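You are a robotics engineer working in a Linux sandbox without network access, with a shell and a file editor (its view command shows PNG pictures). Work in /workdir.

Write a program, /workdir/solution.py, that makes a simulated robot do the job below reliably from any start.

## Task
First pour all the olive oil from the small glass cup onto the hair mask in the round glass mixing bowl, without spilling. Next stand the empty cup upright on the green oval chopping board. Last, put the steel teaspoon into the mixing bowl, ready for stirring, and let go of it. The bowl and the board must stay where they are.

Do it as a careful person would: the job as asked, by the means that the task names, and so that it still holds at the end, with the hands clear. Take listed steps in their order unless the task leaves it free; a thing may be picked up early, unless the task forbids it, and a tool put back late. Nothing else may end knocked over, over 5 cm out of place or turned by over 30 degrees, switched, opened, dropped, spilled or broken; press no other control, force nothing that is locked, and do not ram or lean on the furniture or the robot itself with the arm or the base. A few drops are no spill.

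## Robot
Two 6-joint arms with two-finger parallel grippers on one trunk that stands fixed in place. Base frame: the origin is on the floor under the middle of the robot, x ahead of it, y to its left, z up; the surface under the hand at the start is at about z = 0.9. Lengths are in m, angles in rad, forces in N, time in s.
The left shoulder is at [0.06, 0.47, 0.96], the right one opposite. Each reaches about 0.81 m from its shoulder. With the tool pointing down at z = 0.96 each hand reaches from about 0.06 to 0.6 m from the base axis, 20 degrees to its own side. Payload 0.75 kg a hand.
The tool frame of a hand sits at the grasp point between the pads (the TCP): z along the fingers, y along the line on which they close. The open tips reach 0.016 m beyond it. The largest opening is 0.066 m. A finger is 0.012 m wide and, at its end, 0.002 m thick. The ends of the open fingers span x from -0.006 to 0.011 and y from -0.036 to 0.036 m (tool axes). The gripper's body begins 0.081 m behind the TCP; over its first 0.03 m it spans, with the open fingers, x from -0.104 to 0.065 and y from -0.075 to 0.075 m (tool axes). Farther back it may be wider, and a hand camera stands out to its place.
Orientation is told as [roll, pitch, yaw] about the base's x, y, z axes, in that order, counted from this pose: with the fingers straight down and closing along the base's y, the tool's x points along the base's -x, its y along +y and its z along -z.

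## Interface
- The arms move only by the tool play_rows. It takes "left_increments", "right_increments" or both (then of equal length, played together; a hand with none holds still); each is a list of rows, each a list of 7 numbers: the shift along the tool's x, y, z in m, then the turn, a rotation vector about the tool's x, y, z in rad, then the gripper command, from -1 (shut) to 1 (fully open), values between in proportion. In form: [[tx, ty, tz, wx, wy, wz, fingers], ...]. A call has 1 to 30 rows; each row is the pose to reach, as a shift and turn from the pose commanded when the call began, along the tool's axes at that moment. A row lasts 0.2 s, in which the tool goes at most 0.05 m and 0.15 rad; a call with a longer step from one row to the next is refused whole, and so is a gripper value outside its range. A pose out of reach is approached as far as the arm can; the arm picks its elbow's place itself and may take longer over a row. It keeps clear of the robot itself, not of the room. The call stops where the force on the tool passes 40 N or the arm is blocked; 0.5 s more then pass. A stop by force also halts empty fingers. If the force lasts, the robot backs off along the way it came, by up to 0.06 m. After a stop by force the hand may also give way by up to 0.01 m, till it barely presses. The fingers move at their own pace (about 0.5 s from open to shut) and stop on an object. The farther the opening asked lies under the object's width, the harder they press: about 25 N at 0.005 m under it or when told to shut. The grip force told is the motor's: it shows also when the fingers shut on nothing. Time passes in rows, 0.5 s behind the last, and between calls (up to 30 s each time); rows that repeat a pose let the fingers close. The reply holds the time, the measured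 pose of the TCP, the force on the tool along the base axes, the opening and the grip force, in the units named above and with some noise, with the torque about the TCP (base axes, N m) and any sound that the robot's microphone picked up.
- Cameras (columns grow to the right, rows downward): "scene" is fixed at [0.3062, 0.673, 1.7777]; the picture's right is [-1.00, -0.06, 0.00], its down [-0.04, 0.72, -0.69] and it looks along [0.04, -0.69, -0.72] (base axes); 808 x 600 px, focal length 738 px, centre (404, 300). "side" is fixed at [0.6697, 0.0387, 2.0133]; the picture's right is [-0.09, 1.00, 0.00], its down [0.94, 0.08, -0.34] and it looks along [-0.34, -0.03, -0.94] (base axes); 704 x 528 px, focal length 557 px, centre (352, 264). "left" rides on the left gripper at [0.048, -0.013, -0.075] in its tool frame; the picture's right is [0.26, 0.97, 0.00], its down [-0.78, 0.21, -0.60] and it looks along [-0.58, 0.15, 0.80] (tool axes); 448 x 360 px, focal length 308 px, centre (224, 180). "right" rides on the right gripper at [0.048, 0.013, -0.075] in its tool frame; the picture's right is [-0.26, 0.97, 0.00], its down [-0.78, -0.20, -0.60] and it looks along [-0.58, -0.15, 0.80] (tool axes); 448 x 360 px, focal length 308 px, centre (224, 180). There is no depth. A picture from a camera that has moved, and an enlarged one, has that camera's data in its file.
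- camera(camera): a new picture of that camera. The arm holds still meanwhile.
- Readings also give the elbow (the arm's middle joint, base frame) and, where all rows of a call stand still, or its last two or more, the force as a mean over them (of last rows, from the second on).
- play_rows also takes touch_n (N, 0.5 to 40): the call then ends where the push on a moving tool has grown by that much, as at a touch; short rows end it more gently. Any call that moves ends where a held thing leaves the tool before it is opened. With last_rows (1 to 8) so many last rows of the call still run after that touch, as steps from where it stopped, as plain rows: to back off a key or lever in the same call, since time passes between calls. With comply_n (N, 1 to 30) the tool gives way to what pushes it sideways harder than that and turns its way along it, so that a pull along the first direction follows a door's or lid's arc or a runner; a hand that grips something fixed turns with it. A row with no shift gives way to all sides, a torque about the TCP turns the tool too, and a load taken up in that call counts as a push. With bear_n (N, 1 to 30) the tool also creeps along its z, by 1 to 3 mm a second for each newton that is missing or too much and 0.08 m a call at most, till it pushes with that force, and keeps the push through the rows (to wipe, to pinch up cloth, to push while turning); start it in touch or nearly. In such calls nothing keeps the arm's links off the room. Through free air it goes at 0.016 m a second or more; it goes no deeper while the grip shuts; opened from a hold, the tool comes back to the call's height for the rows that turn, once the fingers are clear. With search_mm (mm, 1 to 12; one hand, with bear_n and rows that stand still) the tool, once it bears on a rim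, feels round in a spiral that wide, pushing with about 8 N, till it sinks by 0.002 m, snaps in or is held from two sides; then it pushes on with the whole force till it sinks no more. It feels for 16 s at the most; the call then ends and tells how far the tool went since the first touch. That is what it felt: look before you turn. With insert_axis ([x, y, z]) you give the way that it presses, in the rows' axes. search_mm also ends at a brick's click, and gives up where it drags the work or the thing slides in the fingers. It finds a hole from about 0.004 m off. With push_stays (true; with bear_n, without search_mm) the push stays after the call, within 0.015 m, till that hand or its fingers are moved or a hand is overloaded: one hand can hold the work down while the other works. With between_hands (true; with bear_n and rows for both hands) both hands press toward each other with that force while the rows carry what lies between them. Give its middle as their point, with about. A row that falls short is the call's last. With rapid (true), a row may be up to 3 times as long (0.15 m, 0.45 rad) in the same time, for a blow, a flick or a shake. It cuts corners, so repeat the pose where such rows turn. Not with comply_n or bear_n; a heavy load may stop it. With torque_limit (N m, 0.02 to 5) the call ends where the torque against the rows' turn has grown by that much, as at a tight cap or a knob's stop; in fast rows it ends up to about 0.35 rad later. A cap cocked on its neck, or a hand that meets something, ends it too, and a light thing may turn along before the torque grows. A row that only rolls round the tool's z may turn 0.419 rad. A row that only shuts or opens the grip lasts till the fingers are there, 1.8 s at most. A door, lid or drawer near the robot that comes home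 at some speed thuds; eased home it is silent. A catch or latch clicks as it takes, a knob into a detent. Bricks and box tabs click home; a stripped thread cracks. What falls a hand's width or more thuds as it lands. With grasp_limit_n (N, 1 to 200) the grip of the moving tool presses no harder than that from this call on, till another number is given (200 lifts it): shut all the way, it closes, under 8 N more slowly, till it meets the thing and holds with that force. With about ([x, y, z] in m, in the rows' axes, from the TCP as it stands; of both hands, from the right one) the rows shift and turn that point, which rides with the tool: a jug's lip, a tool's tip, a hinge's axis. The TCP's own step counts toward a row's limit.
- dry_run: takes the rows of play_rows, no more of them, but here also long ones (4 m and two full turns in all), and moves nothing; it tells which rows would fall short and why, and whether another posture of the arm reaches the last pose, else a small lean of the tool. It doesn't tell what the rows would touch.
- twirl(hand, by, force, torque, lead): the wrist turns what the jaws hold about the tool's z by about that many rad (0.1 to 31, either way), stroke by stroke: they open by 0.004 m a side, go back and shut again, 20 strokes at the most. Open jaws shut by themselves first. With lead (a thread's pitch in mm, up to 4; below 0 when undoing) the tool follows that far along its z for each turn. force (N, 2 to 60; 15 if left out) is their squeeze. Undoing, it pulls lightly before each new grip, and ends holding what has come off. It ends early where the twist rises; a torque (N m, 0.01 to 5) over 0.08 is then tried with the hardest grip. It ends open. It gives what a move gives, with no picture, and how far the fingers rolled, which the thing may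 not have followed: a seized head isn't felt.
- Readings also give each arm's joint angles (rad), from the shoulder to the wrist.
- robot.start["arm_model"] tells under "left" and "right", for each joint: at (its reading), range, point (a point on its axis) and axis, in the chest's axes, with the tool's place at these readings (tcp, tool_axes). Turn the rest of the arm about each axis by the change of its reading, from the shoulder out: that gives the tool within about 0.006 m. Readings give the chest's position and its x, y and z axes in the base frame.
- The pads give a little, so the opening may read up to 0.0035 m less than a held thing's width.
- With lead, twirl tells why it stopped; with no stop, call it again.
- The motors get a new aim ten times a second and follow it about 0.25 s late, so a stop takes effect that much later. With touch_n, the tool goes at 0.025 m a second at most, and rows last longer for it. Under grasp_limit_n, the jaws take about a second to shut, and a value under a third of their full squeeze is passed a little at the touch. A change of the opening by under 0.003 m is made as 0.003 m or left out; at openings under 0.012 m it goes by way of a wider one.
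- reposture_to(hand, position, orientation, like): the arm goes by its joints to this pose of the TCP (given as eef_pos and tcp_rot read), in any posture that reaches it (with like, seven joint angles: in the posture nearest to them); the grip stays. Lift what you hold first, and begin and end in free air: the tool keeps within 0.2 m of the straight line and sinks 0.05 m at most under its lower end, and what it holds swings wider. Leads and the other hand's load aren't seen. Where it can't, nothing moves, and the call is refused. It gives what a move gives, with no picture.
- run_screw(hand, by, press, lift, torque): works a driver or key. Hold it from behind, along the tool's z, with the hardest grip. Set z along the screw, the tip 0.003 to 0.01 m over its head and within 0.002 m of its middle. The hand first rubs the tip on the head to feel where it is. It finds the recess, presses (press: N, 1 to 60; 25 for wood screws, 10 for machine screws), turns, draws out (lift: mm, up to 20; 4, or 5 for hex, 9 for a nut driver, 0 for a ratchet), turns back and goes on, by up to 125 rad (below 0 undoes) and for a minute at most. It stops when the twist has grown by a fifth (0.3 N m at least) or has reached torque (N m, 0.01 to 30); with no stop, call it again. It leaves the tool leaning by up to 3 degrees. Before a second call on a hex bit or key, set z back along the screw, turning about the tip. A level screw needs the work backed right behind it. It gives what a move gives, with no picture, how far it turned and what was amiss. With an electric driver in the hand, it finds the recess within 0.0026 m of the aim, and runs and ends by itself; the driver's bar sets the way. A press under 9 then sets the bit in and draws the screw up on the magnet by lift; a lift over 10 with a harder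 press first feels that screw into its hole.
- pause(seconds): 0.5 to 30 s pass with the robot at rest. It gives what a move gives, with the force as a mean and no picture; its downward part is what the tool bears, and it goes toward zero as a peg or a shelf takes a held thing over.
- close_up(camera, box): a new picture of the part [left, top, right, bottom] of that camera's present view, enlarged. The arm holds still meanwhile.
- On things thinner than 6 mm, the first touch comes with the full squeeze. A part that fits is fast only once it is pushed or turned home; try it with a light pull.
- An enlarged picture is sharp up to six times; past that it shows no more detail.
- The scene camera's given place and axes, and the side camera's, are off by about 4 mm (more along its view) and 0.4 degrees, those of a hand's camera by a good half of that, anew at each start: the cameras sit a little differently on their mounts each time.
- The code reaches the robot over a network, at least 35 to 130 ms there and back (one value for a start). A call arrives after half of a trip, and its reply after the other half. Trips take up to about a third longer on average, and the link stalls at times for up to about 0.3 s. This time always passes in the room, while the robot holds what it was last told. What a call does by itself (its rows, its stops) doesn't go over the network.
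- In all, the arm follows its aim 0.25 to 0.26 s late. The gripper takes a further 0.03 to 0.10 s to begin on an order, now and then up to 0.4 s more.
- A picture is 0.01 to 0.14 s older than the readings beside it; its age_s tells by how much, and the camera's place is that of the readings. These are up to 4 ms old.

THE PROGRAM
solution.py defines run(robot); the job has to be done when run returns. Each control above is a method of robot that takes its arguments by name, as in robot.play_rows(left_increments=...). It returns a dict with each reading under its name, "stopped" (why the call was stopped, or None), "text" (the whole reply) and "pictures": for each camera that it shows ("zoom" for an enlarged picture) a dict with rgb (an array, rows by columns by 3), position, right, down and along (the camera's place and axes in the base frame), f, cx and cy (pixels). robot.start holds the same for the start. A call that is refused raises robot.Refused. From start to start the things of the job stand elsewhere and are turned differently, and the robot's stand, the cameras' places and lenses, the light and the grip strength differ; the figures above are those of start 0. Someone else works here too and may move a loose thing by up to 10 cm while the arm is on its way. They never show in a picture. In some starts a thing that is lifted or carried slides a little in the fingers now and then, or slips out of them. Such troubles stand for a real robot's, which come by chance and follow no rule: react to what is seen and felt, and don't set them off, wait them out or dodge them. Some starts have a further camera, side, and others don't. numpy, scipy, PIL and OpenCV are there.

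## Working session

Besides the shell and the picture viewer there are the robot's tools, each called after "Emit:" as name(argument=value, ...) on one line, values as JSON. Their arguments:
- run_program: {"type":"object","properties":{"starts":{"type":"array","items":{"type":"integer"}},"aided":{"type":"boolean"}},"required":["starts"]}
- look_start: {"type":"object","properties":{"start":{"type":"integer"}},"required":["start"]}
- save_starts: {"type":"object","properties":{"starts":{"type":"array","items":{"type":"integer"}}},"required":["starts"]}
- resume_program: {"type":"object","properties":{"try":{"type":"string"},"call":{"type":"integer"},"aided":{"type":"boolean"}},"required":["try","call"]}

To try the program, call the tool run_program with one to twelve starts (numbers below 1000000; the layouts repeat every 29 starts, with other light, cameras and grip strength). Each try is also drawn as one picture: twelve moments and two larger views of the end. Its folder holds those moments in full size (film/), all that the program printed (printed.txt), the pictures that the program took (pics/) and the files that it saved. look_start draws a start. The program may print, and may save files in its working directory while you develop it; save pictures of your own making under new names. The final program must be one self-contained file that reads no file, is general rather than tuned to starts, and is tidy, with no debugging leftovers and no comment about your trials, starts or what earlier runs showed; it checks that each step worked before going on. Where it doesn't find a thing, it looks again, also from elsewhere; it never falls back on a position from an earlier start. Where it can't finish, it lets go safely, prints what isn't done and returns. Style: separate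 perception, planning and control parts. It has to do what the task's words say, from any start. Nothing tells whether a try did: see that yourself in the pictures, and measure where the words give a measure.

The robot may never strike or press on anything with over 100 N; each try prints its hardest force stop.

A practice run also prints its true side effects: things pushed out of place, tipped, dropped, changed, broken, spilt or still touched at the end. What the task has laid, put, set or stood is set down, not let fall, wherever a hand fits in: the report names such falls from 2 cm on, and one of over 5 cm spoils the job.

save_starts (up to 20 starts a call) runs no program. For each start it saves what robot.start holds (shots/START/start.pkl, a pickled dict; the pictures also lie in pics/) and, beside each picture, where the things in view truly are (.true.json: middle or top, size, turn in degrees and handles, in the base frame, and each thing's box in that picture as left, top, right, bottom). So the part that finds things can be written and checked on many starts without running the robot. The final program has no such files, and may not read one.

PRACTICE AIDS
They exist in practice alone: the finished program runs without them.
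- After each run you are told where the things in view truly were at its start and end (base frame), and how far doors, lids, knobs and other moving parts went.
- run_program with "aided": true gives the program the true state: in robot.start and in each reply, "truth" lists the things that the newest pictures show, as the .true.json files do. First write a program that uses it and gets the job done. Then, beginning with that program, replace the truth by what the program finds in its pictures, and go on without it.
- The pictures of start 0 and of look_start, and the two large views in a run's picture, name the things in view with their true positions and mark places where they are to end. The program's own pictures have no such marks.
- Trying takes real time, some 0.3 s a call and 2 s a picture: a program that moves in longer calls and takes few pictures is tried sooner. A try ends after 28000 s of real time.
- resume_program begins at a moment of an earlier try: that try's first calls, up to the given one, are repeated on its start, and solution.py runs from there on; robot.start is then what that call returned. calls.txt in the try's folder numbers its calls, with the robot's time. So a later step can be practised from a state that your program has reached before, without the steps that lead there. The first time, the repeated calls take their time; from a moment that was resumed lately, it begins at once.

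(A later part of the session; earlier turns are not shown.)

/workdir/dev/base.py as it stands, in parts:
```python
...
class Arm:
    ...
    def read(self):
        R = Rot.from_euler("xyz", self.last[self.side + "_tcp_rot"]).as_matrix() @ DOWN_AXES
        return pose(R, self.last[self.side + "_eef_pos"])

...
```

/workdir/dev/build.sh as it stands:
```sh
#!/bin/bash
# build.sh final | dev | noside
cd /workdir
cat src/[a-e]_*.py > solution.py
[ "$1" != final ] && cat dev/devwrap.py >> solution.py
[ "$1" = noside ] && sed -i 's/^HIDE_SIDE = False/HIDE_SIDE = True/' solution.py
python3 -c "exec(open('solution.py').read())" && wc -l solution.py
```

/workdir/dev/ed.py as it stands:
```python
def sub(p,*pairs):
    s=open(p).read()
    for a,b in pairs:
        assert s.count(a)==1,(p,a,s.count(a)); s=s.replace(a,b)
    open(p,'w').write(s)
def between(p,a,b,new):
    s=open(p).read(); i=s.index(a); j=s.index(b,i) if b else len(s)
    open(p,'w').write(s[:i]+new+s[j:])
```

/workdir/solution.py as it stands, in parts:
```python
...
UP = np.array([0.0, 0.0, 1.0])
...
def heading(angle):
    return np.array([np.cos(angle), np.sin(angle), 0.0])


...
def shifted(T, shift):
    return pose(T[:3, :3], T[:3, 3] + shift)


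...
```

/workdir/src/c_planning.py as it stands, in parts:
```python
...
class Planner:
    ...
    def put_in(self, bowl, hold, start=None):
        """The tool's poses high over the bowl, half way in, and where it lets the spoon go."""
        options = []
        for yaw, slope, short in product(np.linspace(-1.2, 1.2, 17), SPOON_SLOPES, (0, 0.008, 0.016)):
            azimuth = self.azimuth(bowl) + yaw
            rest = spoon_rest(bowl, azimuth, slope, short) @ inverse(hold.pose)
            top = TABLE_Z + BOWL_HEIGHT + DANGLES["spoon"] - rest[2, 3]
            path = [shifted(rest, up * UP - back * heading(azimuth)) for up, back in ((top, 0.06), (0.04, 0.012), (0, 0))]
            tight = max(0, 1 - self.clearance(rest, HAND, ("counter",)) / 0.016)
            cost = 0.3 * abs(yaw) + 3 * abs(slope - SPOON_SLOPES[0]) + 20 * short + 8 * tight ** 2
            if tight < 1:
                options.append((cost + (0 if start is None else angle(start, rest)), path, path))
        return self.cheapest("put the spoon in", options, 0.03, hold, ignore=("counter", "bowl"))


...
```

```bash
cd /workdir; cat src/e_task.py; cat dev/devwrap.py
```

```text
# ======================================================================================
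# The job
# ======================================================================================

TRIES = 8
DRIP_TIME = 4
STRAY = 0.25  # what shows farther than this from where a thing left the hand is taken for something else


class Job:
    def __init__(self, robot):
        self.robot, self.places, self.sightings = robot, {}, {}
        self.left, self.right = Arm(robot, "left", self.places), Arm(robot, "right", self.places)
        self.cameras = [name for name in ("scene", "side") if name in robot.start["pictures"]]
        self.pour_target, self.tipped = None, False

    # ---- Looking

    def fixed_views(self):
        return {name: View(self.robot.camera(camera=name)["pictures"][name]) for name in self.cameras}

    def survey(self, *kinds):
        """Updates the places of those things that the fixed cameras show."""
        views = self.fixed_views()
        for kind in kinds:
            found = {camera: find(view, kind, FIXED_SPREAD) for camera, view in views.items()}
            found = {camera: sighting for camera, sighting in found.items() if sighting}
            if found:
                self.sightings[kind.name] = {camera: sighting.pose for camera, sighting in found.items()}
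                self.places[kind.name] = max(found.values(), key=lambda s: s.merit).pose
        if "jug" not in self.places and "bowl" in self.places:
            jug = find_jug(views.values(), [self.places[name] for name in ("bowl", "cup") if name in self.places])
            if jug is not None:
                self.places["jug"] = jug

    def bowl_shift(self):
        """How far the bowl has been moved since the last survey, each fixed camera compared with itself."""
        before, views, shifts = self.sightings.get("bowl", {}), self.fixed_views(), []
        for camera, place in before.items():
            stayed = fit_outline(views[camera], BOWL, place, FIXED_SPREAD)
            shifts.append((stayed.score * stayed.seen + 0.02, stayed.pose[:3, 3] - place[:3, 3]))
            sighting = find(views[camera], BOWL, FIXED_SPREAD, place)
            if sighting:
                moved = fit_outline(views[camera], BOWL, sighting.pose, FIXED_SPREAD)
                shifts.append((moved.score * moved.seen, moved.pose[:3, 3] - place[:3, 3]))
        shift = max(shifts, key=lambda s: s[0])[1] * [1, 1, 0] if shifts else np.zeros(3)
        if np.linalg.norm(shift) < 0.012:
            return None
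        self.sightings["bowl"] = {camera: shifted(place, shift) for camera, place in before.items()}
        self.places["bowl"] = shifted(self.places["bowl"], shift)
        return shift

    def spots(self, arm, kind):
        """Where to look for a thing: where it was, where the fixed cameras see it now, then all over the counter."""
        if kind.name in self.places:
            yield self.places[kind.name]
        if kind.patch:
            if not arm.hold:
                arm.travel(arm.home)
            self.survey(kind)
            if kind.name in self.places:
                yield self.places[kind.name]
        side = np.sign(arm.home[1, 3])
        for y, x in product((0.2, 0.05, 0.35, -0.1, 0.5), (0.38, 0.52)):
            yield pose(np.eye(3), [x, side * y, TABLE_Z])

    def look_at(self, arm, kind, spot):
        """The pose of the thing near the spot as the hand's camera shows it, or None."""
        spot = pose(np.eye(3), [*spot[:2, 3], TABLE_Z])
        try:
            goal = arm.plan.look(spot, kind.name, arm.hold)
        except Trouble:
            return None
        arm.opening = arm.opening if arm.hold else FULL_OPENING
        arm.travel(goal)
        view = arm.view()
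        sighting = find(view, kind, HAND_SPREAD, spot)
        if not sighting and kind in FAINT:
            sighting = find(view, FAINT[kind], HAND_SPREAD, spot)
        return sighting.pose if sighting else None

    def sight(self, arm, kind):
        """The thing's pose, measured by the hand's camera with the thing in the middle of its view."""
        for spot in self.spots(arm, kind):
            place = self.look_at(arm, kind, spot)
            if place is not None and distance(place, spot) > 0.05:
                place = self.look_at(arm, kind, place)
            if place is not None and distance(place, arm.let_go.get(kind.name, place)) < STRAY:
                self.places[kind.name] = place
                return place
        raise Missing(f"the {kind.name} was not found")

    def recheck(self, arm, kind, guess, check):
        place = confirm(arm.view(), kind, guess, check)
        if place is None:
            raise Trouble(f"the {kind.name} is not where it was expected")
        return place

    def check_hold(self, arm, kind):
        """Measures how the thing now lies in the fingers and gives the view. If in doubt, sets the thing back."""
        view, guess = arm.view(), arm.tool @ arm.hold.pose
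        if kind is HELD_CUP and confirm(view, kind, guess, CUP_AS_GRIPPED, arm.tool) is not None:
            return view
        place = confirm(view, kind, guess, HELD[kind.name], arm.tool)
        if place is None or arm.width < GRIP_WIDTHS[kind.name][0]:
            arm.set_back()
            raise Trouble(f"the {kind.name} does not lie in the fingers as it should")
        arm.hold = Hold(kind.name, inverse(arm.tool) @ place)
        return view

    # ---- The cup

    def take_cup(self):
        arm = self.left
        cup = self.sight(arm, EMPTY_CUP if self.tipped else CUP)
        pinch, azimuth = arm.plan.cup_pinch(cup, self.places["bowl"])
        cup = upright(cup, CUP_HEIGHT, azimuth)
        backward = 0.2 * UP - (cup @ pinch)[:3, 2]
        arm.opening = OPENINGS["cup"]
        arm.travel(shifted(cup @ pinch, 0.09 * backward))
        for back, check in ((0.055, CUP_AHEAD), (RIM_CLEARANCE, CUP_BELOW), (0, CUP_ASTRIDE)):
            arm.reach(shifted(cup @ pinch, back * backward), 0.05, 0.003)
            cup = self.recheck(arm, CUP, cup, check)
        arm.reach(cup @ pinch, 0.03)
        arm.grasp(Hold("cup", inverse(pinch)))
        arm.rise(0.04)
        self.check_hold(arm, HELD_CUP)

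    def bring_cup_over_bowl(self):
        arm = self.left
        for _ in range(TRIES):
            arm.carry(arm.plan.pour(self.pour_target, arm.hold)[0])
            shift = self.bowl_shift()
            if shift is None:
                return
            self.pour_target = shifted(self.pour_target, shift)
        raise Trouble("the bowl does not stay in one place")

    def tip_cup(self):
        arm = self.left
        self.check_hold(arm, HELD_CUP)
        path = arm.plan.pour(self.pour_target, arm.hold)
        arm.reach(path[0], 0.05, 0.006, 2)
        for first in range(1, len(path), 3):
            arm.follow(path[first:first + 3], rate=0.3)
        self.tipped = True
        self.robot.pause(seconds=DRIP_TIME)
        arm.rise(0.025)
        arm.follow([shifted(T, 0.02 * UP) for T in path[-2::-1]])

    def bring_cup_over_board(self):
        arm = self.left
        rest = arm.plan.set_down(shifted(self.places["board"], BOARD_HEIGHT * UP), arm.hold)
        if distance(arm.tool, rest) > 0.08:
            arm.carry(shifted(rest, 0.06 * UP))
        arm.reach(shifted(rest, 0.04 * UP), 0.05, 0.006, 2)

    def pour_oil(self):
        arm = self.left
        self.survey(BOWL, BOARD, *([] if self.tipped else [CUP]))
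        if "board" not in self.places:
            self.sight(arm, BOARD)
        if not arm.hold:
            self.pour_target = upright(self.sight(arm, BOWL), BOWL_HEIGHT)
            self.take_cup()
        for _ in range(3):
            if self.tipped and oil_share(self.check_hold(arm, HELD_CUP), arm.tool @ arm.hold.pose) < 0.15:
                return
            self.bring_cup_over_bowl()
            self.tip_cup()
            self.survey(BOARD)
            self.bring_cup_over_board()
        raise Missing("oil stays in the cup")

    def stand_cup(self):
        arm = self.left
        if not arm.hold:
            self.take_cup()
        self.bring_cup_over_board()
        arm.touch_down(0.016, 0.08)
        arm.release(OPENINGS["cup"])
        arm.rise(0.06)
        cup = self.sight(arm, EMPTY_CUP)
        arm.travel(arm.home)
        self.survey(BOARD)
        x, y, _ = apply(inverse(self.places["board"]), apply(cup, CUP_HEIGHT * UP))
        if cup[2, 2] < np.cos(0.25) or not oval(0.075, 0.065)(x, y):
            raise Trouble("the cup does not stand in the middle of the board")

    # ---- The spoon

    def approach_spoon(self):
        """Brings the open fingers over the handle. Gives the spoon's pose and the pinch."""
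        arm = self.right
        spoon = on_counter(self.sight(arm, SPOON))
        grasp = spoon @ arm.plan.spoon_pinch(spoon, 0.07).pose
        arm.travel(shifted(grasp, 0.11 * UP + 0.04 * max(grasp[:3, 0] @ spoon[:3, 0], 0) * spoon[:3, 0]))
        spoon = on_counter(self.recheck(arm, SPOON, spoon, SPOON_AHEAD))
        grasp, arm.opening = spoon @ arm.plan.spoon_pinch(spoon, 0.07, arm.tool).pose, OPENINGS["spoon"]
        arm.follow([shifted(grasp, 0.07 * UP)], 0.08)
        arm.reach(shifted(grasp, 0.03 * UP), 0.05, 0.004)
        spoon = on_counter(self.recheck(arm, SPOON, spoon, SPOON_BELOW))
        pinch = arm.plan.spoon_pinch(spoon, 0.012, arm.tool)
        arm.reach(shifted(spoon @ pinch.pose, 0.012 * UP), 0.03, 0.003, 2)
        return spoon, pinch

    def straddle_handle(self, spoon, pinch):
        """Puts the fingertips on the counter with the handle midway, since a push from one side would roll it over."""
        arm = self.right
        for look in range(4):
            view = arm.view()
            handle = handle_middle(view, spoon, pinch.x)
            if handle is None:
                raise Trouble("the spoon's handle does not show between the fingers")
            aside = apply(inverse(arm.tool), handle)[1] - fingers_middle(view, arm.tool, arm.width)
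            if look and abs(aside) < 0.0012:
                return
            arm.sidestep(aside)
            arm.touch_down(0, 0.05)

    def take_spoon(self):
        arm = self.right
        spoon, pinch = self.approach_spoon()
        self.straddle_handle(spoon, pinch)
        if not pinch.square:
            goal = arm.plan.draw_clear(arm.tool, pinch)
            arm.set_fingers(0)
            arm.reach(goal, 0.04, 0.01, 2)
            self.places["spoon"] = on_counter(arm.tool @ inverse(pinch.pose))
            raise Trouble("the spoon lay too close to other things")
        arm.grasp(Hold("spoon", inverse(pinch.pose)))
        arm.rise(0.04)
        self.check_hold(arm, SPOON)

    def lean_spoon(self, bowl):
        """Lets the held spoon down until its tip is on the bowl's floor, and leans it on the rim."""
        arm = self.right
        arm.carry(arm.plan.put_in(bowl, arm.hold)[0])
        if self.bowl_shift() is not None:
            raise Trouble("the bowl has been moved")
        spoon = arm.tool @ arm.hold.pose
        if spoon_dangles(self.check_hold(arm, SPOON), spoon, arm.tool):
            arm.set_back()
            raise Trouble("the spoon has swung down in the fingers")
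        _, halfway, rest = arm.plan.put_in(bowl, arm.hold, arm.tool)
        arm.reach(halfway, 0.06, 0.004, 3)
        arm.reach(rest, 0.03, 0.003, 2)
        arm.release(0.024)
        arm.rise(0.07)

    def spoon_in_bowl(self):
        """Whether the handle shows rising from the mask, in a look at the bowl's far side or at its near side."""
        arm, bowl = self.right, self.places["bowl"]
        arm.opening = FULL_OPENING
        for beyond in (0.04, -0.02):
            arm.travel(arm.plan.look(shifted(bowl, beyond * heading(arm.plan.azimuth(bowl))), "bowl", None))
            if shows_handle(arm.view(), bowl):
                return True
        return False

    def put_spoon(self):
        arm = self.right
        if arm.hold or arm.pickup is None or not self.spoon_in_bowl():
            self.survey(BOWL, *([] if arm.hold else [SPOON]))
            bowl = upright(self.sight(arm, BOWL), BOWL_HEIGHT, 0)
            if not arm.hold:
                self.take_spoon()
            self.lean_spoon(bowl)
            if not self.spoon_in_bowl():
                raise Trouble("the spoon does not show in the bowl")
        arm.travel(arm.home)

    # ---- Going on and giving up

    def step_back(self, arm, grip_anew):
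        """Frees an empty hand from whatever it is at, and lifts the hand. To grip anew, sets its load back first."""
        try:
            if not arm.hold and arm.opening < OPENINGS["spoon"]:
                arm.release(OPENINGS["spoon"])
            if arm.tool[2, 3] < TABLE_Z + 0.15:
                arm.rise(0.03 if arm.hold else 0.08)
            if arm.hold and grip_anew:
                arm.set_back()
        except Trouble:
            pass

    def attempt(self, step, arm):
        """Does the step, beginning anew after a mishap. Gives None, or the reason why it stays undone."""
        reason = None
        for _ in range(TRIES):
            try:
                return step()
            except Missing as missing:
                return str(missing)
            except Trouble as trouble:
                self.step_back(arm, grip_anew=str(trouble) == reason)
                reason = str(trouble)
        return reason

    def withdraw(self, arm):
        """Sets a held thing back and takes the hand away."""
        if arm.hold:
            arm.set_back()
        if distance(arm.tool, arm.home) > 0.04:
            arm.travel(arm.home)


def run(robot):
    job = Job(robot)
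    steps = [("pour the oil onto the hair mask", job.pour_oil, job.left),
             ("stand the cup on the board", job.stand_cup, job.left),
             ("put the teaspoon into the bowl", job.put_spoon, job.right)]
    for arm in (job.right, job.left):
        job.attempt(lambda: job.withdraw(arm), arm)
    for number, (_, step, arm) in enumerate(steps):
        reason = job.attempt(step, arm)
        if reason:
            job.attempt(lambda: job.withdraw(arm), arm)
            print(f"Not done ({reason}): " + "; ".join(name for name, _, _ in steps[number:]))
            return
    print("Done: the oil is poured, the cup stands on the board, the teaspoon is in the bowl.")


# ---- dev wrapper
import pickle, sys, traceback
np.set_printoptions(precision=4, suppress=True, linewidth=200)
LOG = []
HIDE_SIDE = False
class Logged:
    def __init__(self, robot):
        self._r = robot; self.start = dict(robot.start); self.Refused = robot.Refused
        self._add("start", {}, robot.start)
        if HIDE_SIDE: self.start["pictures"] = {k: v for k, v in robot.start["pictures"].items() if k != "side"}
    def _add(self, name, kw, r):
        e = {k: v for k, v in r.items() if k not in ("pictures", "text")}
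        e["pictures"] = {c: {k: v for k, v in p.items() if k != "rgb"} for c, p in r["pictures"].items()}
        st = [f for f in traceback.extract_stack()[:-2] if f.filename.endswith("solution.py")]
        e["call"], e["kw"], e["text"], e["fits"], e["notes"] = name, kw, r["text"], [], []
        e["where"] = [f"{f.name}:{f.lineno}" for f in st]
        LOG.append(e)
    def __getattr__(self, name):
        def f(**kw):
            r = getattr(self._r, name)(**kw); self._add(name, kw, r); return r
        return f
_fit, _run, _play, _Tinit = fit_outline, run, Arm.play, Trouble.__init__
def fit_outline(view, kind, guess, spread, pivot=None):
    f = _fit(view, kind, guess, spread, pivot)
    LOG[-1]["fits"].append(dict(kind=kind.name, guess=guess, spread=spread, pose=f.pose, score=f.score, seen=f.seen, origin=view.origin))
    return f
_oil = oil_share
def oil_share(view, cup):
    x = _oil(view, cup); LOG[-1]["notes"].append("oil %.2f" % x); return x
def _p(self, aims, **o):
    try: return _play(self, aims, **o)
    finally: LOG[-1].update(side=self.side, aim=self.aim, hold=self.hold and tuple(self.hold), places=dict(self.plan.places))
Arm.play = _p
def _t(self, *a):
    _Tinit(self, *a); LOG[-1]["notes"].append(str(a[0])); print("trouble at", len(LOG) - 1, str(a[0])[:100])
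Trouble.__init__ = _t
def run(robot):
    try: _run(Logged(robot))
    finally: pickle.dump(LOG, open("log.pkl", "wb"))
```

```bash
cd /workdir; python3 - <<'E'
exec(open('dev/ed.py').read())
sub('src/c_planning.py',("""            path = [shifted(rest, up * UP - back * heading(azimuth)) for up, back in ((top, 0.06), (0.04, 0.012), (0, 0))]
""","""            stations = ((top, 0.06), (0.04, 0.012), (0, 0))
            path = [shifted(rest, up * UP - back * heading(azimuth)) for up, back in stations]
"""))
E
dev/build.sh final; awk 'length>120' solution.py; python3 -m pyflakes solution.py 2>&1 | head; python3 - <<'E'
import ast,re
src=open('/workdir/solution.py').read()
t=ast.parse(src)
names=[]
for n in ast.walk(t):
    if isinstance(n,(ast.FunctionDef,ast.ClassDef)): names.append(n.name)
for n in t.body:
    if isinstance(n,ast.Assign):
        for x in ast.walk(n.targets[0]):
            if isinstance(x,ast.Name): names.append(x.id)
for n in names:
    if len(re.findall(r'\b'+n+r'\b',src))<2: print('unused',n)
E
grep -n -i -E "truth|open\(|pickle|aided|trial|start [0-9]" solution.py; cp solution.py dev/final_033.py
```

```text
1207 solution.py
python3.13: No module named pyflakes
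unused run
```

Emit:
run_program(starts=[200,201,202,203,204,205,206,207,208,209], aided=false)

```text
start 200: the program ran to its end; ended at 204 s after 122 calls; force stops 0; side effects: none; picture: runs/033_start200/film.png
truly, at the start (base frame, m): small glass cup middle [0.514, 0.112, 0.925], turned -9.0 degrees; glass mixing bowl middle [0.47, -0.05, 0.936], turned -90.0 degrees; green chopping board top [0.485, 0.29, 0.905], turned 0.0 degrees; teaspoon middle [0.296, -0.179, 0.907], turned 153.0 degrees; probe thermometer middle [0.525, -0.59, 0.907], turned -90.0 degrees; oval chopping board middle [0.47, 0.288, 0.902], turned 0.0 degrees; piece of avocado middle [0.571, 0.566, 0.917], turned -150.0 degrees; piece of avocado middle [0.565, 0.613, 0.915], turned -70.0 degrees; inner ring knob middle [0.621, -0.394, 0.958], turned to 0.0 degrees (shut 0.0, open 150.0); side plate middle [0.6, 0.59, 0.91], turned -90.0 degrees; piece of avocado middle [0.605, 0.595, 0.917], turned -15.0 degrees; piece of avocado middle [0.622, 0.555, 0.917], turned 60.0 degrees; outer ring knob middle [0.591, -0.692, 0.958], turned to 0.0 degrees (shut 0.0, open 150.0); piece of avocado middle [0.614, 0.633, 0.919], turned 140.0 degrees; piece of avocado middle [0.646, 0.585, 0.917], turned -80.0 degrees
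truly, at the end (base frame, m): small glass cup middle [0.477, 0.277, 0.93], turned -12.0 degrees; glass mixing bowl middle [0.488, -0.033, 0.936], turned -92.0 degrees; green chopping board top [0.485, 0.29, 0.905], turned 0.0 degrees; teaspoon middle [0.51, -0.001, 0.948], turned -147.0 degrees; probe thermometer middle [0.525, -0.59, 0.907], turned -90.0 degrees; oval chopping board middle [0.47, 0.288, 0.902], turned 0.0 degrees; piece of avocado middle [0.571, 0.566, 0.917], turned -150.0 degrees; inner ring knob middle [0.621, -0.394, 0.958], turned to 0.0 degrees (shut 0.0, open 150.0); side plate middle [0.6, 0.59, 0.91], turned -90.0 degrees; outer ring knob middle [0.591, -0.692, 0.958], turned to 0.0 degrees (shut 0.0, open 150.0)
truly, parts that move: inner ring knob turns from 0 (shut) to 150 (open) degrees: 0 at the start, 0 to 0 on the way, 0 at the end; outer ring knob turns from 0 (shut) to 150 (open) degrees: 0 at the start, 0 to 0 on the way, 0 at the end; blender speed dial turns from 0 (shut) to 100 (open) degrees: 0 at the start, 0 to 0 on the way, 0 at the end
Done: the oil is poured, the cup stands on the board, the teaspoon is in the bowl.

start 201: the program ran to its end; ended at 176 s after 109 calls; force stops 0; side effects: none; picture: runs/033_start201/film.png
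truly, at the start (base frame, m): small glass cup middle [0.531, 0.107, 0.925], turned -1.0 degrees; glass mixing bowl middle [0.391, -0.121, 0.936], turned 159.0 degrees; green chopping board top [0.485, 0.29, 0.905], turned 0.0 degrees; teaspoon middle [0.408, -0.321, 0.907], turned -126.0 degrees; probe thermometer middle [0.525, -0.59, 0.907], turned -90.0 degrees; oval chopping board middle [0.47, 0.288, 0.902], turned 0.0 degrees; piece of avocado middle [0.571, 0.566, 0.917], turned -150.0 degrees; inner ring knob middle [0.621, -0.394, 0.958], turned to 0.0 degrees (shut 0.0, open 150.0); piece of avocado middle [0.565, 0.613, 0.915], turned -70.0 degrees; side plate middle [0.6, 0.59, 0.91], turned -90.0 degrees; piece of avocado middle [0.605, 0.595, 0.917], turned -15.0 degrees; piece of avocado middle [0.622, 0.555, 0.917], turned 60.0 degrees; outer ring knob middle [0.591, -0.692, 0.958], turned to 0.0 degrees (shut 0.0, open 150.0); piece of avocado middle [0.614, 0.633, 0.919], turned 140.0 degrees; piece of avocado middle [0.646, 0.585, 0.917], turned -80.0 degrees
truly, at the end (base frame, m): small glass cup middle [0.474, 0.296, 0.93], turned 52.0 degrees; glass mixing bowl middle [0.391, -0.121, 0.936], turned 159.0 degrees; green chopping board top [0.485, 0.29, 0.905], turned 0.0 degrees; teaspoon middle [0.423, -0.103, 0.947], turned -149.0 degrees; probe thermometer middle [0.525, -0.59, 0.907], turned -90.0 degrees; oval chopping board middle [0.47, 0.288, 0.902], turned 0.0 degrees; piece of avocado middle [0.571, 0.566, 0.917], turned -150.0 degrees; inner ring knob middle [0.621, -0.394, 0.958], turned to 0.0 degrees (shut 0.0, open 150.0); piece of avocado middle [0.565, 0.613, 0.915], turned -70.0 degrees; side plate middle [0.6, 0.59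, 0.91], turned -90.0 degrees; piece of avocado middle [0.605, 0.595, 0.917], turned -15.0 degrees; piece of avocado middle [0.622, 0.555, 0.917], turned 60.0 degrees; outer ring knob middle [0.591, -0.692, 0.958], turned to 0.0 degrees (shut 0.0, open 150.0); piece of avocado middle [0.614, 0.633, 0.919], turned 140.0 degrees; piece of avocado middle [0.646, 0.585, 0.917], turned -80.0 degrees
truly, parts that move: inner ring knob turns from 0 (shut) to 150 (open) degrees: 0 at the start, 0 to 0 on the way, 0 at the end; outer ring knob turns from 0 (shut) to 150 (open) degrees: 0 at the start, 0 to 0 on the way, 0 at the end; blender speed dial turns from 0 (shut) to 100 (open) degrees: 0 at the start, 0 to 0 on the way, 0 at the end; blender drive coupling turns from 0 (shut) to 360 (open) degrees: -0 at the start, -0 to -0 on the way, -0 at the end
Done: the oil is poured, the cup stands on the board, the teaspoon is in the bowl.

start 202: the program ran to its end; ended at 172 s after 104 calls; force stops 0; side effects: none; picture: runs/033_start202/film.png
truly, at the start (base frame, m): small glass cup middle [0.525, 0.165, 0.925], turned -105.0 degrees; glass mixing bowl middle [0.47, 0.0, 0.936], turned -90.0 degrees; green chopping board top [0.485, 0.34, 0.905], turned 0.0 degrees; teaspoon middle [0.359, -0.174, 0.907], turned -98.0 degrees; oval chopping board middle [0.47, 0.338, 0.902], turned 0.0 degrees; probe thermometer middle [0.525, -0.54, 0.907], turned -90.0 degrees; outer ring knob middle [0.591, -0.642, 0.958], turned to 0.0 degrees (shut 0.0, open 150.0); piece of avocado middle [0.571, 0.616, 0.917], turned -150.0 degrees; piece of avocado middle [0.565, 0.663, 0.915], turned -70.0 degrees; piece of avocado middle [0.622, 0.605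, 0.917], turned 60.0 degrees; side plate middle [0.6, 0.64, 0.91], turned -90.0 degrees; piece of avocado middle [0.605, 0.645, 0.917], turned -15.0 degrees
truly, at the end (base frame, m): small glass cup middle [0.472, 0.339, 0.93], turned -87.0 degrees; glass mixing bowl middle [0.47, 0.0, 0.936], turned -90.0 degrees; green chopping board top [0.485, 0.34, 0.905], turned 0.0 degrees; teaspoon middle [0.484, 0.045, 0.949], turned -130.0 degrees; probe thermometer middle [0.525, -0.54, 0.907], turned -90.0 degrees; oval chopping board middle [0.47, 0.338, 0.902], turned 0.0 degrees; outer ring knob middle [0.591, -0.642, 0.958], turned to 0.0 degrees (shut 0.0, open 150.0); piece of avocado middle [0.571, 0.616, 0.917], turned -150.0 degrees; piece of avocado middle [0.565, 0.663, 0.915], turned -70.0 degrees; piece of avocado middle [0.622, 0.605, 0.917], turned 60.0 degrees; side plate middle [0.6, 0.64, 0.91], turned -90.0 degrees; piece of avocado middle [0.605, 0.645, 0.917], turned -15.0 degrees
truly, parts that move: outer ring knob turns from 0 (shut) to 150 (open) degrees: 0 at the start, 0 to 0 on the way, 0 at the end; inner ring knob turns from 0 (shut) to 150 (open) degrees: 0 at the start, 0 to 0 on the way, 0 at the end; blender speed dial turns from 0 (shut) to 100 (open) degrees: 0 at the start, 0 to 0 on the way, 0 at the end; blender drive coupling turns from 0 (shut) to 360 (open) degrees: -0 at the start, -0 to -0 on the way, -0 at the end; right cupboard door turns from 0 (shut) to 108 (open) degrees: 0 at the start, 0 to 0 on the way, 0 at the end
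Done: the oil is poured, the cup stands on the board, the teaspoon is in the bowl.

start 203: the program ran to its end; ended at 183 s after 112 calls; force stops 0; side effects: none; picture: runs/033_start203/film.png
truly, at the start (base frame, m): small glass cup middle [0.392, 0.056, 0.925], turned -1.0 degrees; glass mixing bowl middle [0.424, -0.084, 0.936], turned 3.0 degrees; green chopping board top [0.485, 0.24, 0.905], turned 0.0 degrees; teaspoon middle [0.443, -0.383, 0.907], turned -7.0 degrees; probe thermometer middle [0.525, -0.64, 0.907], turned -90.0 degrees; piece of avocado middle [0.571, 0.516, 0.917], turned -150.0 degrees; piece of avocado middle [0.565, 0.563, 0.915], turned -70.0 degrees; inner ring knob middle [0.621, -0.444, 0.958], turned to 0.0 degrees (shut 0.0, open 150.0); oval chopping board middle [0.47, 0.238, 0.902], turned 0.0 degrees; piece of avocado middle [0.605, 0.545, 0.917], turned -15.0 degrees; side plate middle [0.6, 0.54, 0.91], turned -90.0 degrees; piece of avocado middle [0.622, 0.505, 0.917], turned 60.0 degrees; piece of avocado middle [0.614, 0.583, 0.919], turned 140.0 degrees; piece of avocado middle [0.646, 0.535, 0.917], turned -80.0 degrees; slice of banana middle [0.554, 0.734, 0.915], turned 63.0 degrees; outer ring knob middle [0.591, -0.742, 0.958], turned to 0.0 degrees (shut 0.0, open 150.0)
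truly, at the end (base frame, m): small glass cup middle [0.475, 0.239, 0.93], turned 22.0 degrees; glass mixing bowl middle [0.424, -0.084, 0.936], turned 3.0 degrees; green chopping board top [0.485, 0.24, 0.905], turned 0.0 degrees; teaspoon middle [0.447, -0.041, 0.95], turned -125.0 degrees; probe thermometer middle [0.525, -0.64, 0.907], turned -90.0 degrees; piece of avocado middle [0.571, 0.516, 0.917], turned -150.0 degrees; piece of avocado middle [0.565, 0.563, 0.915], turned -70.0 degrees; inner ring knob middle [0.621, -0.444, 0.958], turned to 0.0 degrees (shut 0.0, open 150.0); oval chopping board middle [0.47, 0.238, 0.902], turned 0.0 degrees; piece of avocado middle [0.605, 0.545, 0.917], turned -15.0 degrees; side plate middle [0.6, 0.54, 0.91], turned -90.0 degrees; piece of avocado middle [0.622, 0.505, 0.917], turned 60.0 degrees; piece of avocado middle [0.614, 0.583, 0.919], turned 140.0 degrees; piece of avocado middle [0.646, 0.535, 0.917], turned -80.0 degrees; slice of banana middle [0.554, 0.734, 0.915], turned 63.0 degrees; outer ring knob middle [0.591, -0.742, 0.958], turned to 0.0 degrees (shut 0.0, open 150.0)
truly, parts that move: inner ring knob turns from 0 (shut) to 150 (open) degrees: 0 at the start, 0 to 0 on the way, 0 at the end; outer ring knob turns from 0 (shut) to 150 (open) degrees: 0 at the start, 0 to 0 on the way, 0 at the end; blender speed dial turns from 0 (shut) to 100 (open) degrees: 0 at the start, 0 to 0 on the way, 0 at the end; blender drive coupling turns from 0 (shut) to 360 (open) degrees: -0 at the start, -0 to -0 on the way, -0 at the end
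Done: the oil is poured, the cup stands on the board, the teaspoon is in the bowl.

start 204: the program ran to its end; ended at 172 s after 117 calls; force stops 0; side effects: none; picture: runs/033_start204/film.png
truly, at the start (base frame, m): small glass cup middle [0.532, 0.1, 0.925], turned -113.0 degrees; glass mixing bowl middle [0.47, -0.05, 0.936], turned -90.0 degrees; green chopping board top [0.485, 0.29, 0.905], turned 0.0 degrees; teaspoon middle [0.325, -0.262, 0.907], turned 172.0 degrees; probe thermometer middle [0.525, -0.59, 0.907], turned -90.0 degrees; oval chopping board middle [0.47, 0.288, 0.902], turned 0.0 degrees; piece of avocado middle [0.571, 0.566, 0.917], turned -150.0 degrees; inner ring knob middle [0.621, -0.394, 0.958], turned to 0.0 degrees (shut 0.0, open 150.0); piece of avocado middle [0.565, 0.613, 0.915], turned -70.0 degrees; side plate middle [0.6, 0.59, 0.91], turned -90.0 degrees; piece of avocado middle [0.605, 0.595, 0.917], turned -15.0 degrees; piece of avocado middle [0.622, 0.555, 0.917], turned 60.0 degrees; outer ring knob middle [0.591, -0.692, 0.958], turned to 0.0 degrees (shut 0.0, open 150.0); piece of avocado middle [0.614, 0.633, 0.919], turned 140.0 degrees; piece of avocado middle [0.646, 0.585, 0.917], turned -80.0 degrees
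truly, at the end (base frame, m): small glass cup middle [0.461, 0.278, 0.93], turned -101.0 degrees; glass mixing bowl middle [0.47, -0.05, 0.936], turned -90.0 degrees; green chopping board top [0.485, 0.29, 0.905], turned 0.0 degrees; teaspoon middle [0.487, -0.02, 0.945], turned -142.0 degrees; probe thermometer middle [0.525, -0.59, 0.907], turned -90.0 degrees; oval chopping board middle [0.47, 0.288, 0.902], turned 0.0 degrees; inner ring knob middle [0.621, -0.394, 0.958], turned to 0.0 degrees (shut 0.0, open 150.0); side plate middle [0.6, 0.59, 0.91], turned -90.0 degrees; outer ring knob middle [0.591, -0.692, 0.958], turned to 0.0 degrees (shut 0.0, open 150.0)
truly, parts that move: inner ring knob turns from 0 (shut) to 150 (open) degrees: 0 at the start, 0 to 0 on the way, 0 at the end; outer ring knob turns from 0 (shut) to 150 (open) degrees: 0 at the start, 0 to 0 on the way, 0 at the end; blender speed dial turns from 0 (shut) to 100 (open) degrees: 0 at the start, 0 to 0 on the way, 0 at the end
Done: the oil is poured, the cup stands on the board, the teaspoon is in the bowl.

start 205: the program ran to its end; ended at 186 s after 119 calls; force stops 0; side effects: none; picture: runs/033_start205/film.png
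truly, at the start (base frame, m): small glass cup middle [0.479, 0.155, 0.925], turned -63.0 degrees; glass mixing bowl middle [0.407, -0.024, 0.936], turned 85.0 degrees; green chopping board top [0.485, 0.34, 0.905], turned 0.0 degrees; teaspoon middle [0.326, -0.212, 0.907], turned 145.0 degrees; oval chopping board middle [0.47, 0.338, 0.902], turned 0.0 degrees; probe thermometer middle [0.525, -0.54, 0.907], turned -90.0 degrees; outer ring knob middle [0.591, -0.642, 0.958], turned to 0.0 degrees (shut 0.0, open 150.0); piece of avocado middle [0.571, 0.616, 0.917], turned -150.0 degrees; inner ring knob middle [0.621, -0.344, 0.958], turned to 0.0 degrees (shut 0.0, open 150.0); piece of avocado middle [0.565, 0.663, 0.915], turned -70.0 degrees; piece of avocado middle [0.622, 0.605, 0.917], turned 60.0 degrees; side plate middle [0.6, 0.64, 0.91], turned -90.0 degrees; piece of avocado middle [0.605, 0.645, 0.917], turned -15.0 degrees
truly, at the end (base frame, m): small glass cup middle [0.488, 0.329, 0.93], turned -59.0 degrees; glass mixing bowl middle [0.407, -0.024, 0.936], turned 85.0 degrees; green chopping board top [0.485, 0.34, 0.905], turned 0.0 degrees; teaspoon middle [0.428, 0.004, 0.946], turned -132.0 degrees; probe thermometer middle [0.525, -0.54, 0.907], turned -90.0 degrees; oval chopping board middle [0.47, 0.338, 0.902], turned 0.0 degrees; outer ring knob middle [0.591, -0.642, 0.958], turned to 0.0 degrees (shut 0.0, open 150.0); inner ring knob middle [0.621, -0.344, 0.958], turned to 0.0 degrees (shut 0.0, open 150.0); piece of avocado middle [0.571, 0.616, 0.917], turned -150.0 degrees; piece of avocado middle [0.565, 0.663, 0.915], turned -70.0 degrees; piece of avocado middle [0.622, 0.605, 0.917], turned 60.0 degrees; side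 plate middle [0.6, 0.64, 0.91], turned -90.0 degrees; piece of avocado middle [0.605, 0.645, 0.917], turned -15.0 degrees
truly, parts that move: outer ring knob turns from 0 (shut) to 150 (open) degrees: 0 at the start, 0 to 0 on the way, 0 at the end; inner ring knob turns from 0 (shut) to 150 (open) degrees: 0 at the start, 0 to 0 on the way, 0 at the end; blender speed dial turns from 0 (shut) to 100 (open) degrees: 0 at the start, 0 to 0 on the way, 0 at the end; blender drive coupling turns from 0 (shut) to 360 (open) degrees: -0 at the start, -0 to -0 on the way, -0 at the end
Done: the oil is poured, the cup stands on the board, the teaspoon is in the bowl.

start 206: the program ran to its end; ended at 172 s after 105 calls; force stops 0; side effects: none; picture: runs/033_start206/film.png
truly, at the start (base frame, m): small glass cup middle [0.477, 0.103, 0.925], turned -108.0 degrees; glass mixing bowl middle [0.47, -0.05, 0.936], turned -90.0 degrees; green chopping board top [0.485, 0.29, 0.905], turned 0.0 degrees; teaspoon middle [0.482, -0.218, 0.907], turned -73.0 degrees; probe thermometer middle [0.525, -0.59, 0.907], turned -90.0 degrees; oval chopping board middle [0.47, 0.288, 0.902], turned 0.0 degrees; piece of avocado middle [0.571, 0.566, 0.917], turned -150.0 degrees; piece of avocado middle [0.565, 0.613, 0.915], turned -70.0 degrees; inner ring knob middle [0.621, -0.394, 0.958], turned to 0.0 degrees (shut 0.0, open 150.0); side plate middle [0.6, 0.59, 0.91], turned -90.0 degrees; piece of avocado middle [0.605, 0.595, 0.917], turned -15.0 degrees; piece of avocado middle [0.622, 0.555, 0.917], turned 60.0 degrees; outer ring knob middle [0.591, -0.692, 0.958], turned to 0.0 degrees (shut 0.0, open 150.0); piece of avocado middle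 [0.614, 0.633, 0.919], turned 140.0 degrees; piece of avocado middle [0.646, 0.585, 0.917], turned -80.0 degrees
truly, at the end (base frame, m): small glass cup middle [0.48, 0.287, 0.93], turned -96.0 degrees; glass mixing bowl middle [0.47, -0.05, 0.936], turned -90.0 degrees; green chopping board top [0.485, 0.29, 0.905], turned 0.0 degrees; teaspoon middle [0.495, -0.017, 0.948], turned -136.0 degrees; probe thermometer middle [0.525, -0.59, 0.907], turned -90.0 degrees; oval chopping board middle [0.47, 0.288, 0.902], turned 0.0 degrees; piece of avocado middle [0.571, 0.566, 0.917], turned -150.0 degrees; inner ring knob middle [0.621, -0.394, 0.958], turned to 0.0 degrees (shut 0.0, open 150.0); piece of avocado middle [0.565, 0.613, 0.915], turned -70.0 degrees; side plate middle [0.6, 0.59, 0.91], turned -90.0 degrees; piece of avocado middle [0.605, 0.595, 0.917], turned -15.0 degrees; piece of avocado middle [0.622, 0.555, 0.917], turned 60.0 degrees; outer ring knob middle [0.591, -0.692, 0.958], turned to 0.0 degrees (shut 0.0, open 150.0); piece of avocado middle [0.614, 0.633, 0.919], turned 140.0 degrees; piece of avocado middle [0.646, 0.585, 0.917], turned -80.0 degrees
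truly, parts that move: inner ring knob turns from 0 (shut) to 150 (open) degrees: 0 at the start, 0 to 0 on the way, 0 at the end; outer ring knob turns from 0 (shut) to 150 (open) degrees: 0 at the start, 0 to 0 on the way, 0 at the end; blender speed dial turns from 0 (shut) to 100 (open) degrees: 0 at the start, 0 to 0 on the way, 0 at the end; blender drive coupling turns from 0 (shut) to 360 (open) degrees: -0 at the start, -0 to -0 on the way, -0 at the end
Done: the oil is poured, the cup stands on the board, the teaspoon is in the bowl.

start 207: the program ran to its end; ended at 180 s after 108 calls; force stops 0; side effects: none; picture: runs/033_start207/film.png
truly, at the start (base frame, m): small glass cup middle [0.45, 0.145, 0.925], turned -4.0 degrees; glass mixing bowl middle [0.47, 0.0, 0.936], turned -90.0 degrees; green chopping board top [0.485, 0.34, 0.905], turned 0.0 degrees; teaspoon middle [0.43, -0.282, 0.907], turned 15.0 degrees; oval chopping board middle [0.47, 0.338, 0.902], turned 0.0 degrees; probe thermometer middle [0.525, -0.54, 0.907], turned -90.0 degrees; piece of avocado middle [0.571, 0.616, 0.917], turned -150.0 degrees; outer ring knob middle [0.591, -0.642, 0.958], turned to 0.0 degrees (shut 0.0, open 150.0); inner ring knob middle [0.621, -0.344, 0.958], turned to 0.0 degrees (shut 0.0, open 150.0); piece of avocado middle [0.565, 0.663, 0.915], turned -70.0 degrees; piece of avocado middle [0.622, 0.605, 0.917], turned 60.0 degrees; side plate middle [0.6, 0.64, 0.91], turned -90.0 degrees; piece of avocado middle [0.605, 0.645, 0.917], turned -15.0 degrees
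truly, at the end (base frame, m): small glass cup middle [0.472, 0.34, 0.93], turned 9.0 degrees; glass mixing bowl middle [0.47, 0.0, 0.936], turned -90.0 degrees; green chopping board top [0.485, 0.34, 0.905], turned 0.0 degrees; teaspoon middle [0.494, 0.034, 0.948], turned -134.0 degrees; probe thermometer middle [0.525, -0.54, 0.907], turned -90.0 degrees; oval chopping board middle [0.47, 0.338, 0.902], turned 0.0 degrees; outer ring knob middle [0.591, -0.642, 0.958], turned to 0.0 degrees (shut 0.0, open 150.0); piece of avocado middle [0.571, 0.616, 0.917], turned -150.0 degrees; inner ring knob middle [0.621, -0.344, 0.958], turned to 0.0 degrees (shut 0.0, open 150.0); piece of avocado middle [0.565, 0.663, 0.915], turned -70.0 degrees; piece of avocado middle [0.622, 0.605, 0.917], turned 60.0 degrees; side plate middle [0.6, 0.64, 0.91], turned -90.0 degrees; piece of avocado middle [0.605, 0.645, 0.917], turned -15.0 degrees
truly, parts that move: outer ring knob turns from 0 (shut) to 150 (open) degrees: 0 at the start, 0 to 0 on the way, 0 at the end; inner ring knob turns from 0 (shut) to 150 (open) degrees: 0 at the start, 0 to 0 on the way, 0 at the end; blender speed dial turns from 0 (shut) to 100 (open) degrees: 0 at the start, 0 to 0 on the way, 0 at the end; blender drive coupling turns from 0 (shut) to 360 (open) degrees: -0 at the start, -0 to -0 on the way, -0 at the end
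Done: the oil is poured, the cup stands on the board, the teaspoon is in the bowl.

start 208: the program ran to its end; ended at 167 s after 110 calls; force stops 0; side effects: none; picture: runs/033_start208/film.png
truly, at the start (base frame, m): small glass cup middle [0.43, 0.095, 0.925], turned 104.0 degrees; glass mixing bowl middle [0.446, -0.093, 0.936], turned 86.0 degrees; green chopping board top [0.485, 0.29, 0.905], turned 0.0 degrees; teaspoon middle [0.393, -0.262, 0.907], turned -144.0 degrees; probe thermometer middle [0.525, -0.59, 0.907], turned -90.0 degrees; oval chopping board middle [0.47, 0.288, 0.902], turned 0.0 degrees; piece of avocado middle [0.571, 0.566, 0.917], turned -150.0 degrees; inner ring knob middle [0.621, -0.394, 0.958], turned to 0.0 degrees (shut 0.0, open 150.0); piece of avocado middle [0.565, 0.613, 0.915], turned -70.0 degrees; side plate middle [0.6, 0.59, 0.91], turned -90.0 degrees; piece of avocado middle [0.605, 0.595, 0.917], turned -15.0 degrees; piece of avocado middle [0.622, 0.555, 0.917], turned 60.0 degrees; outer ring knob middle [0.591, -0.692, 0.958], turned to 0.0 degrees (shut 0.0, open 150.0); piece of avocado middle [0.614, 0.633, 0.919], turned 140.0 degrees; piece of avocado middle [0.646, 0.585, 0.917], turned -80.0 degrees
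truly, at the end (base frame, m): small glass cup middle [0.467, 0.282, 0.93], turned 134.0 degrees; glass mixing bowl middle [0.446, -0.093, 0.936], turned 86.0 degrees; green chopping board top [0.485, 0.29, 0.905], turned 0.0 degrees; teaspoon middle [0.469, -0.052, 0.949], turned -142.0 degrees; probe thermometer middle [0.525, -0.59, 0.907], turned -90.0 degrees; oval chopping board middle [0.47, 0.288, 0.902], turned 0.0 degrees; inner ring knob middle [0.621, -0.394, 0.958], turned to 0.0 degrees (shut 0.0, open 150.0); outer ring knob middle [0.591, -0.692, 0.958], turned to 0.0 degrees (shut 0.0, open 150.0)
truly, parts that move: inner ring knob turns from 0 (shut) to 150 (open) degrees: 0 at the start, 0 to 0 on the way, 0 at the end; outer ring knob turns from 0 (shut) to 150 (open) degrees: 0 at the start, 0 to 0 on the way, 0 at the end; blender speed dial turns from 0 (shut) to 100 (open) degrees: 0 at the start, 0 to 0 on the way, 0 at the end; blender drive coupling turns from 0 (shut) to 360 (open) degrees: -0 at the start, -0 to -0 on the way, -0 at the end
Done: the oil is poured, the cup stands on the board, the teaspoon is in the bowl.

start 209: the program ran to its end; ended at 169 s after 104 calls; force stops 0; side effects: none; picture: runs/033_start209/film.png
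truly, at the start (base frame, m): small glass cup middle [0.46, 0.139, 0.925], turned 87.0 degrees; glass mixing bowl middle [0.47, 0.0, 0.936], turned -90.0 degrees; green chopping board top [0.485, 0.34, 0.905], turned 0.0 degrees; teaspoon middle [0.308, -0.113, 0.907], turned -120.0 degrees; oval chopping board middle [0.47, 0.338, 0.902], turned 0.0 degrees; probe thermometer middle [0.525, -0.54, 0.907], turned -90.0 degrees; piece of avocado middle [0.571, 0.616, 0.917], turned -150.0 degrees; outer ring knob middle [0.591, -0.642, 0.958], turned to 0.0 degrees (shut 0.0, open 150.0); inner ring knob middle [0.621, -0.344, 0.958], turned to 0.0 degrees (shut 0.0, open 150.0); piece of avocado middle [0.565, 0.663, 0.915], turned -70.0 degrees; piece of avocado middle [0.622, 0.605, 0.917], turned 60.0 degrees; side plate middle [0.6, 0.64, 0.91], turned -90.0 degrees; piece of avocado middle [0.605, 0.645, 0.917], turned -15.0 degrees
truly, at the end (base frame, m): small glass cup middle [0.466, 0.342, 0.93], turned 96.0 degrees; glass mixing bowl middle [0.47, 0.0, 0.936], turned -90.0 degrees; green chopping board top [0.485, 0.34, 0.905], turned 0.0 degrees; teaspoon middle [0.494, 0.028, 0.947], turned -135.0 degrees; oval chopping board middle [0.47, 0.338, 0.902], turned 0.0 degrees; probe thermometer middle [0.525, -0.54, 0.907], turned -90.0 degrees; outer ring knob middle [0.591, -0.642, 0.958], turned to 0.0 degrees (shut 0.0, open 150.0); piece of avocado middle [0.571, 0.616, 0.917], turned -150.0 degrees; inner ring knob middle [0.621, -0.344, 0.958], turned to 0.0 degrees (shut 0.0, open 150.0); piece of avocado middle [0.565, 0.663, 0.915], turned -70.0 degrees; piece of avocado middle [0.622, 0.605, 0.917], turned 60.0 degrees; side plate middle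 [0.6, 0.64, 0.91], turned -90.0 degrees; piece of avocado middle [0.605, 0.645, 0.917], turned -15.0 degrees
truly, parts that move: outer ring knob turns from 0 (shut) to 150 (open) degrees: 0 at the start, 0 to 0 on the way, 0 at the end; inner ring knob turns from 0 (shut) to 150 (open) degrees: 0 at the start, 0 to 0 on the way, 0 at the end; blender speed dial turns from 0 (shut) to 100 (open) degrees: 0 at the start, 0 to 0 on the way, 0 at the end; blender drive coupling turns from 0 (shut) to 360 (open) degrees: -0 at the start, -0 to -0 on the way, -0 at the end; right cupboard door turns from 0 (shut) to 108 (open) degrees: 0 at the start, 0 to 0 on the way, 0 at the end
Done: the oil is poured, the cup stands on the board, the teaspoon is in the bowl.
```

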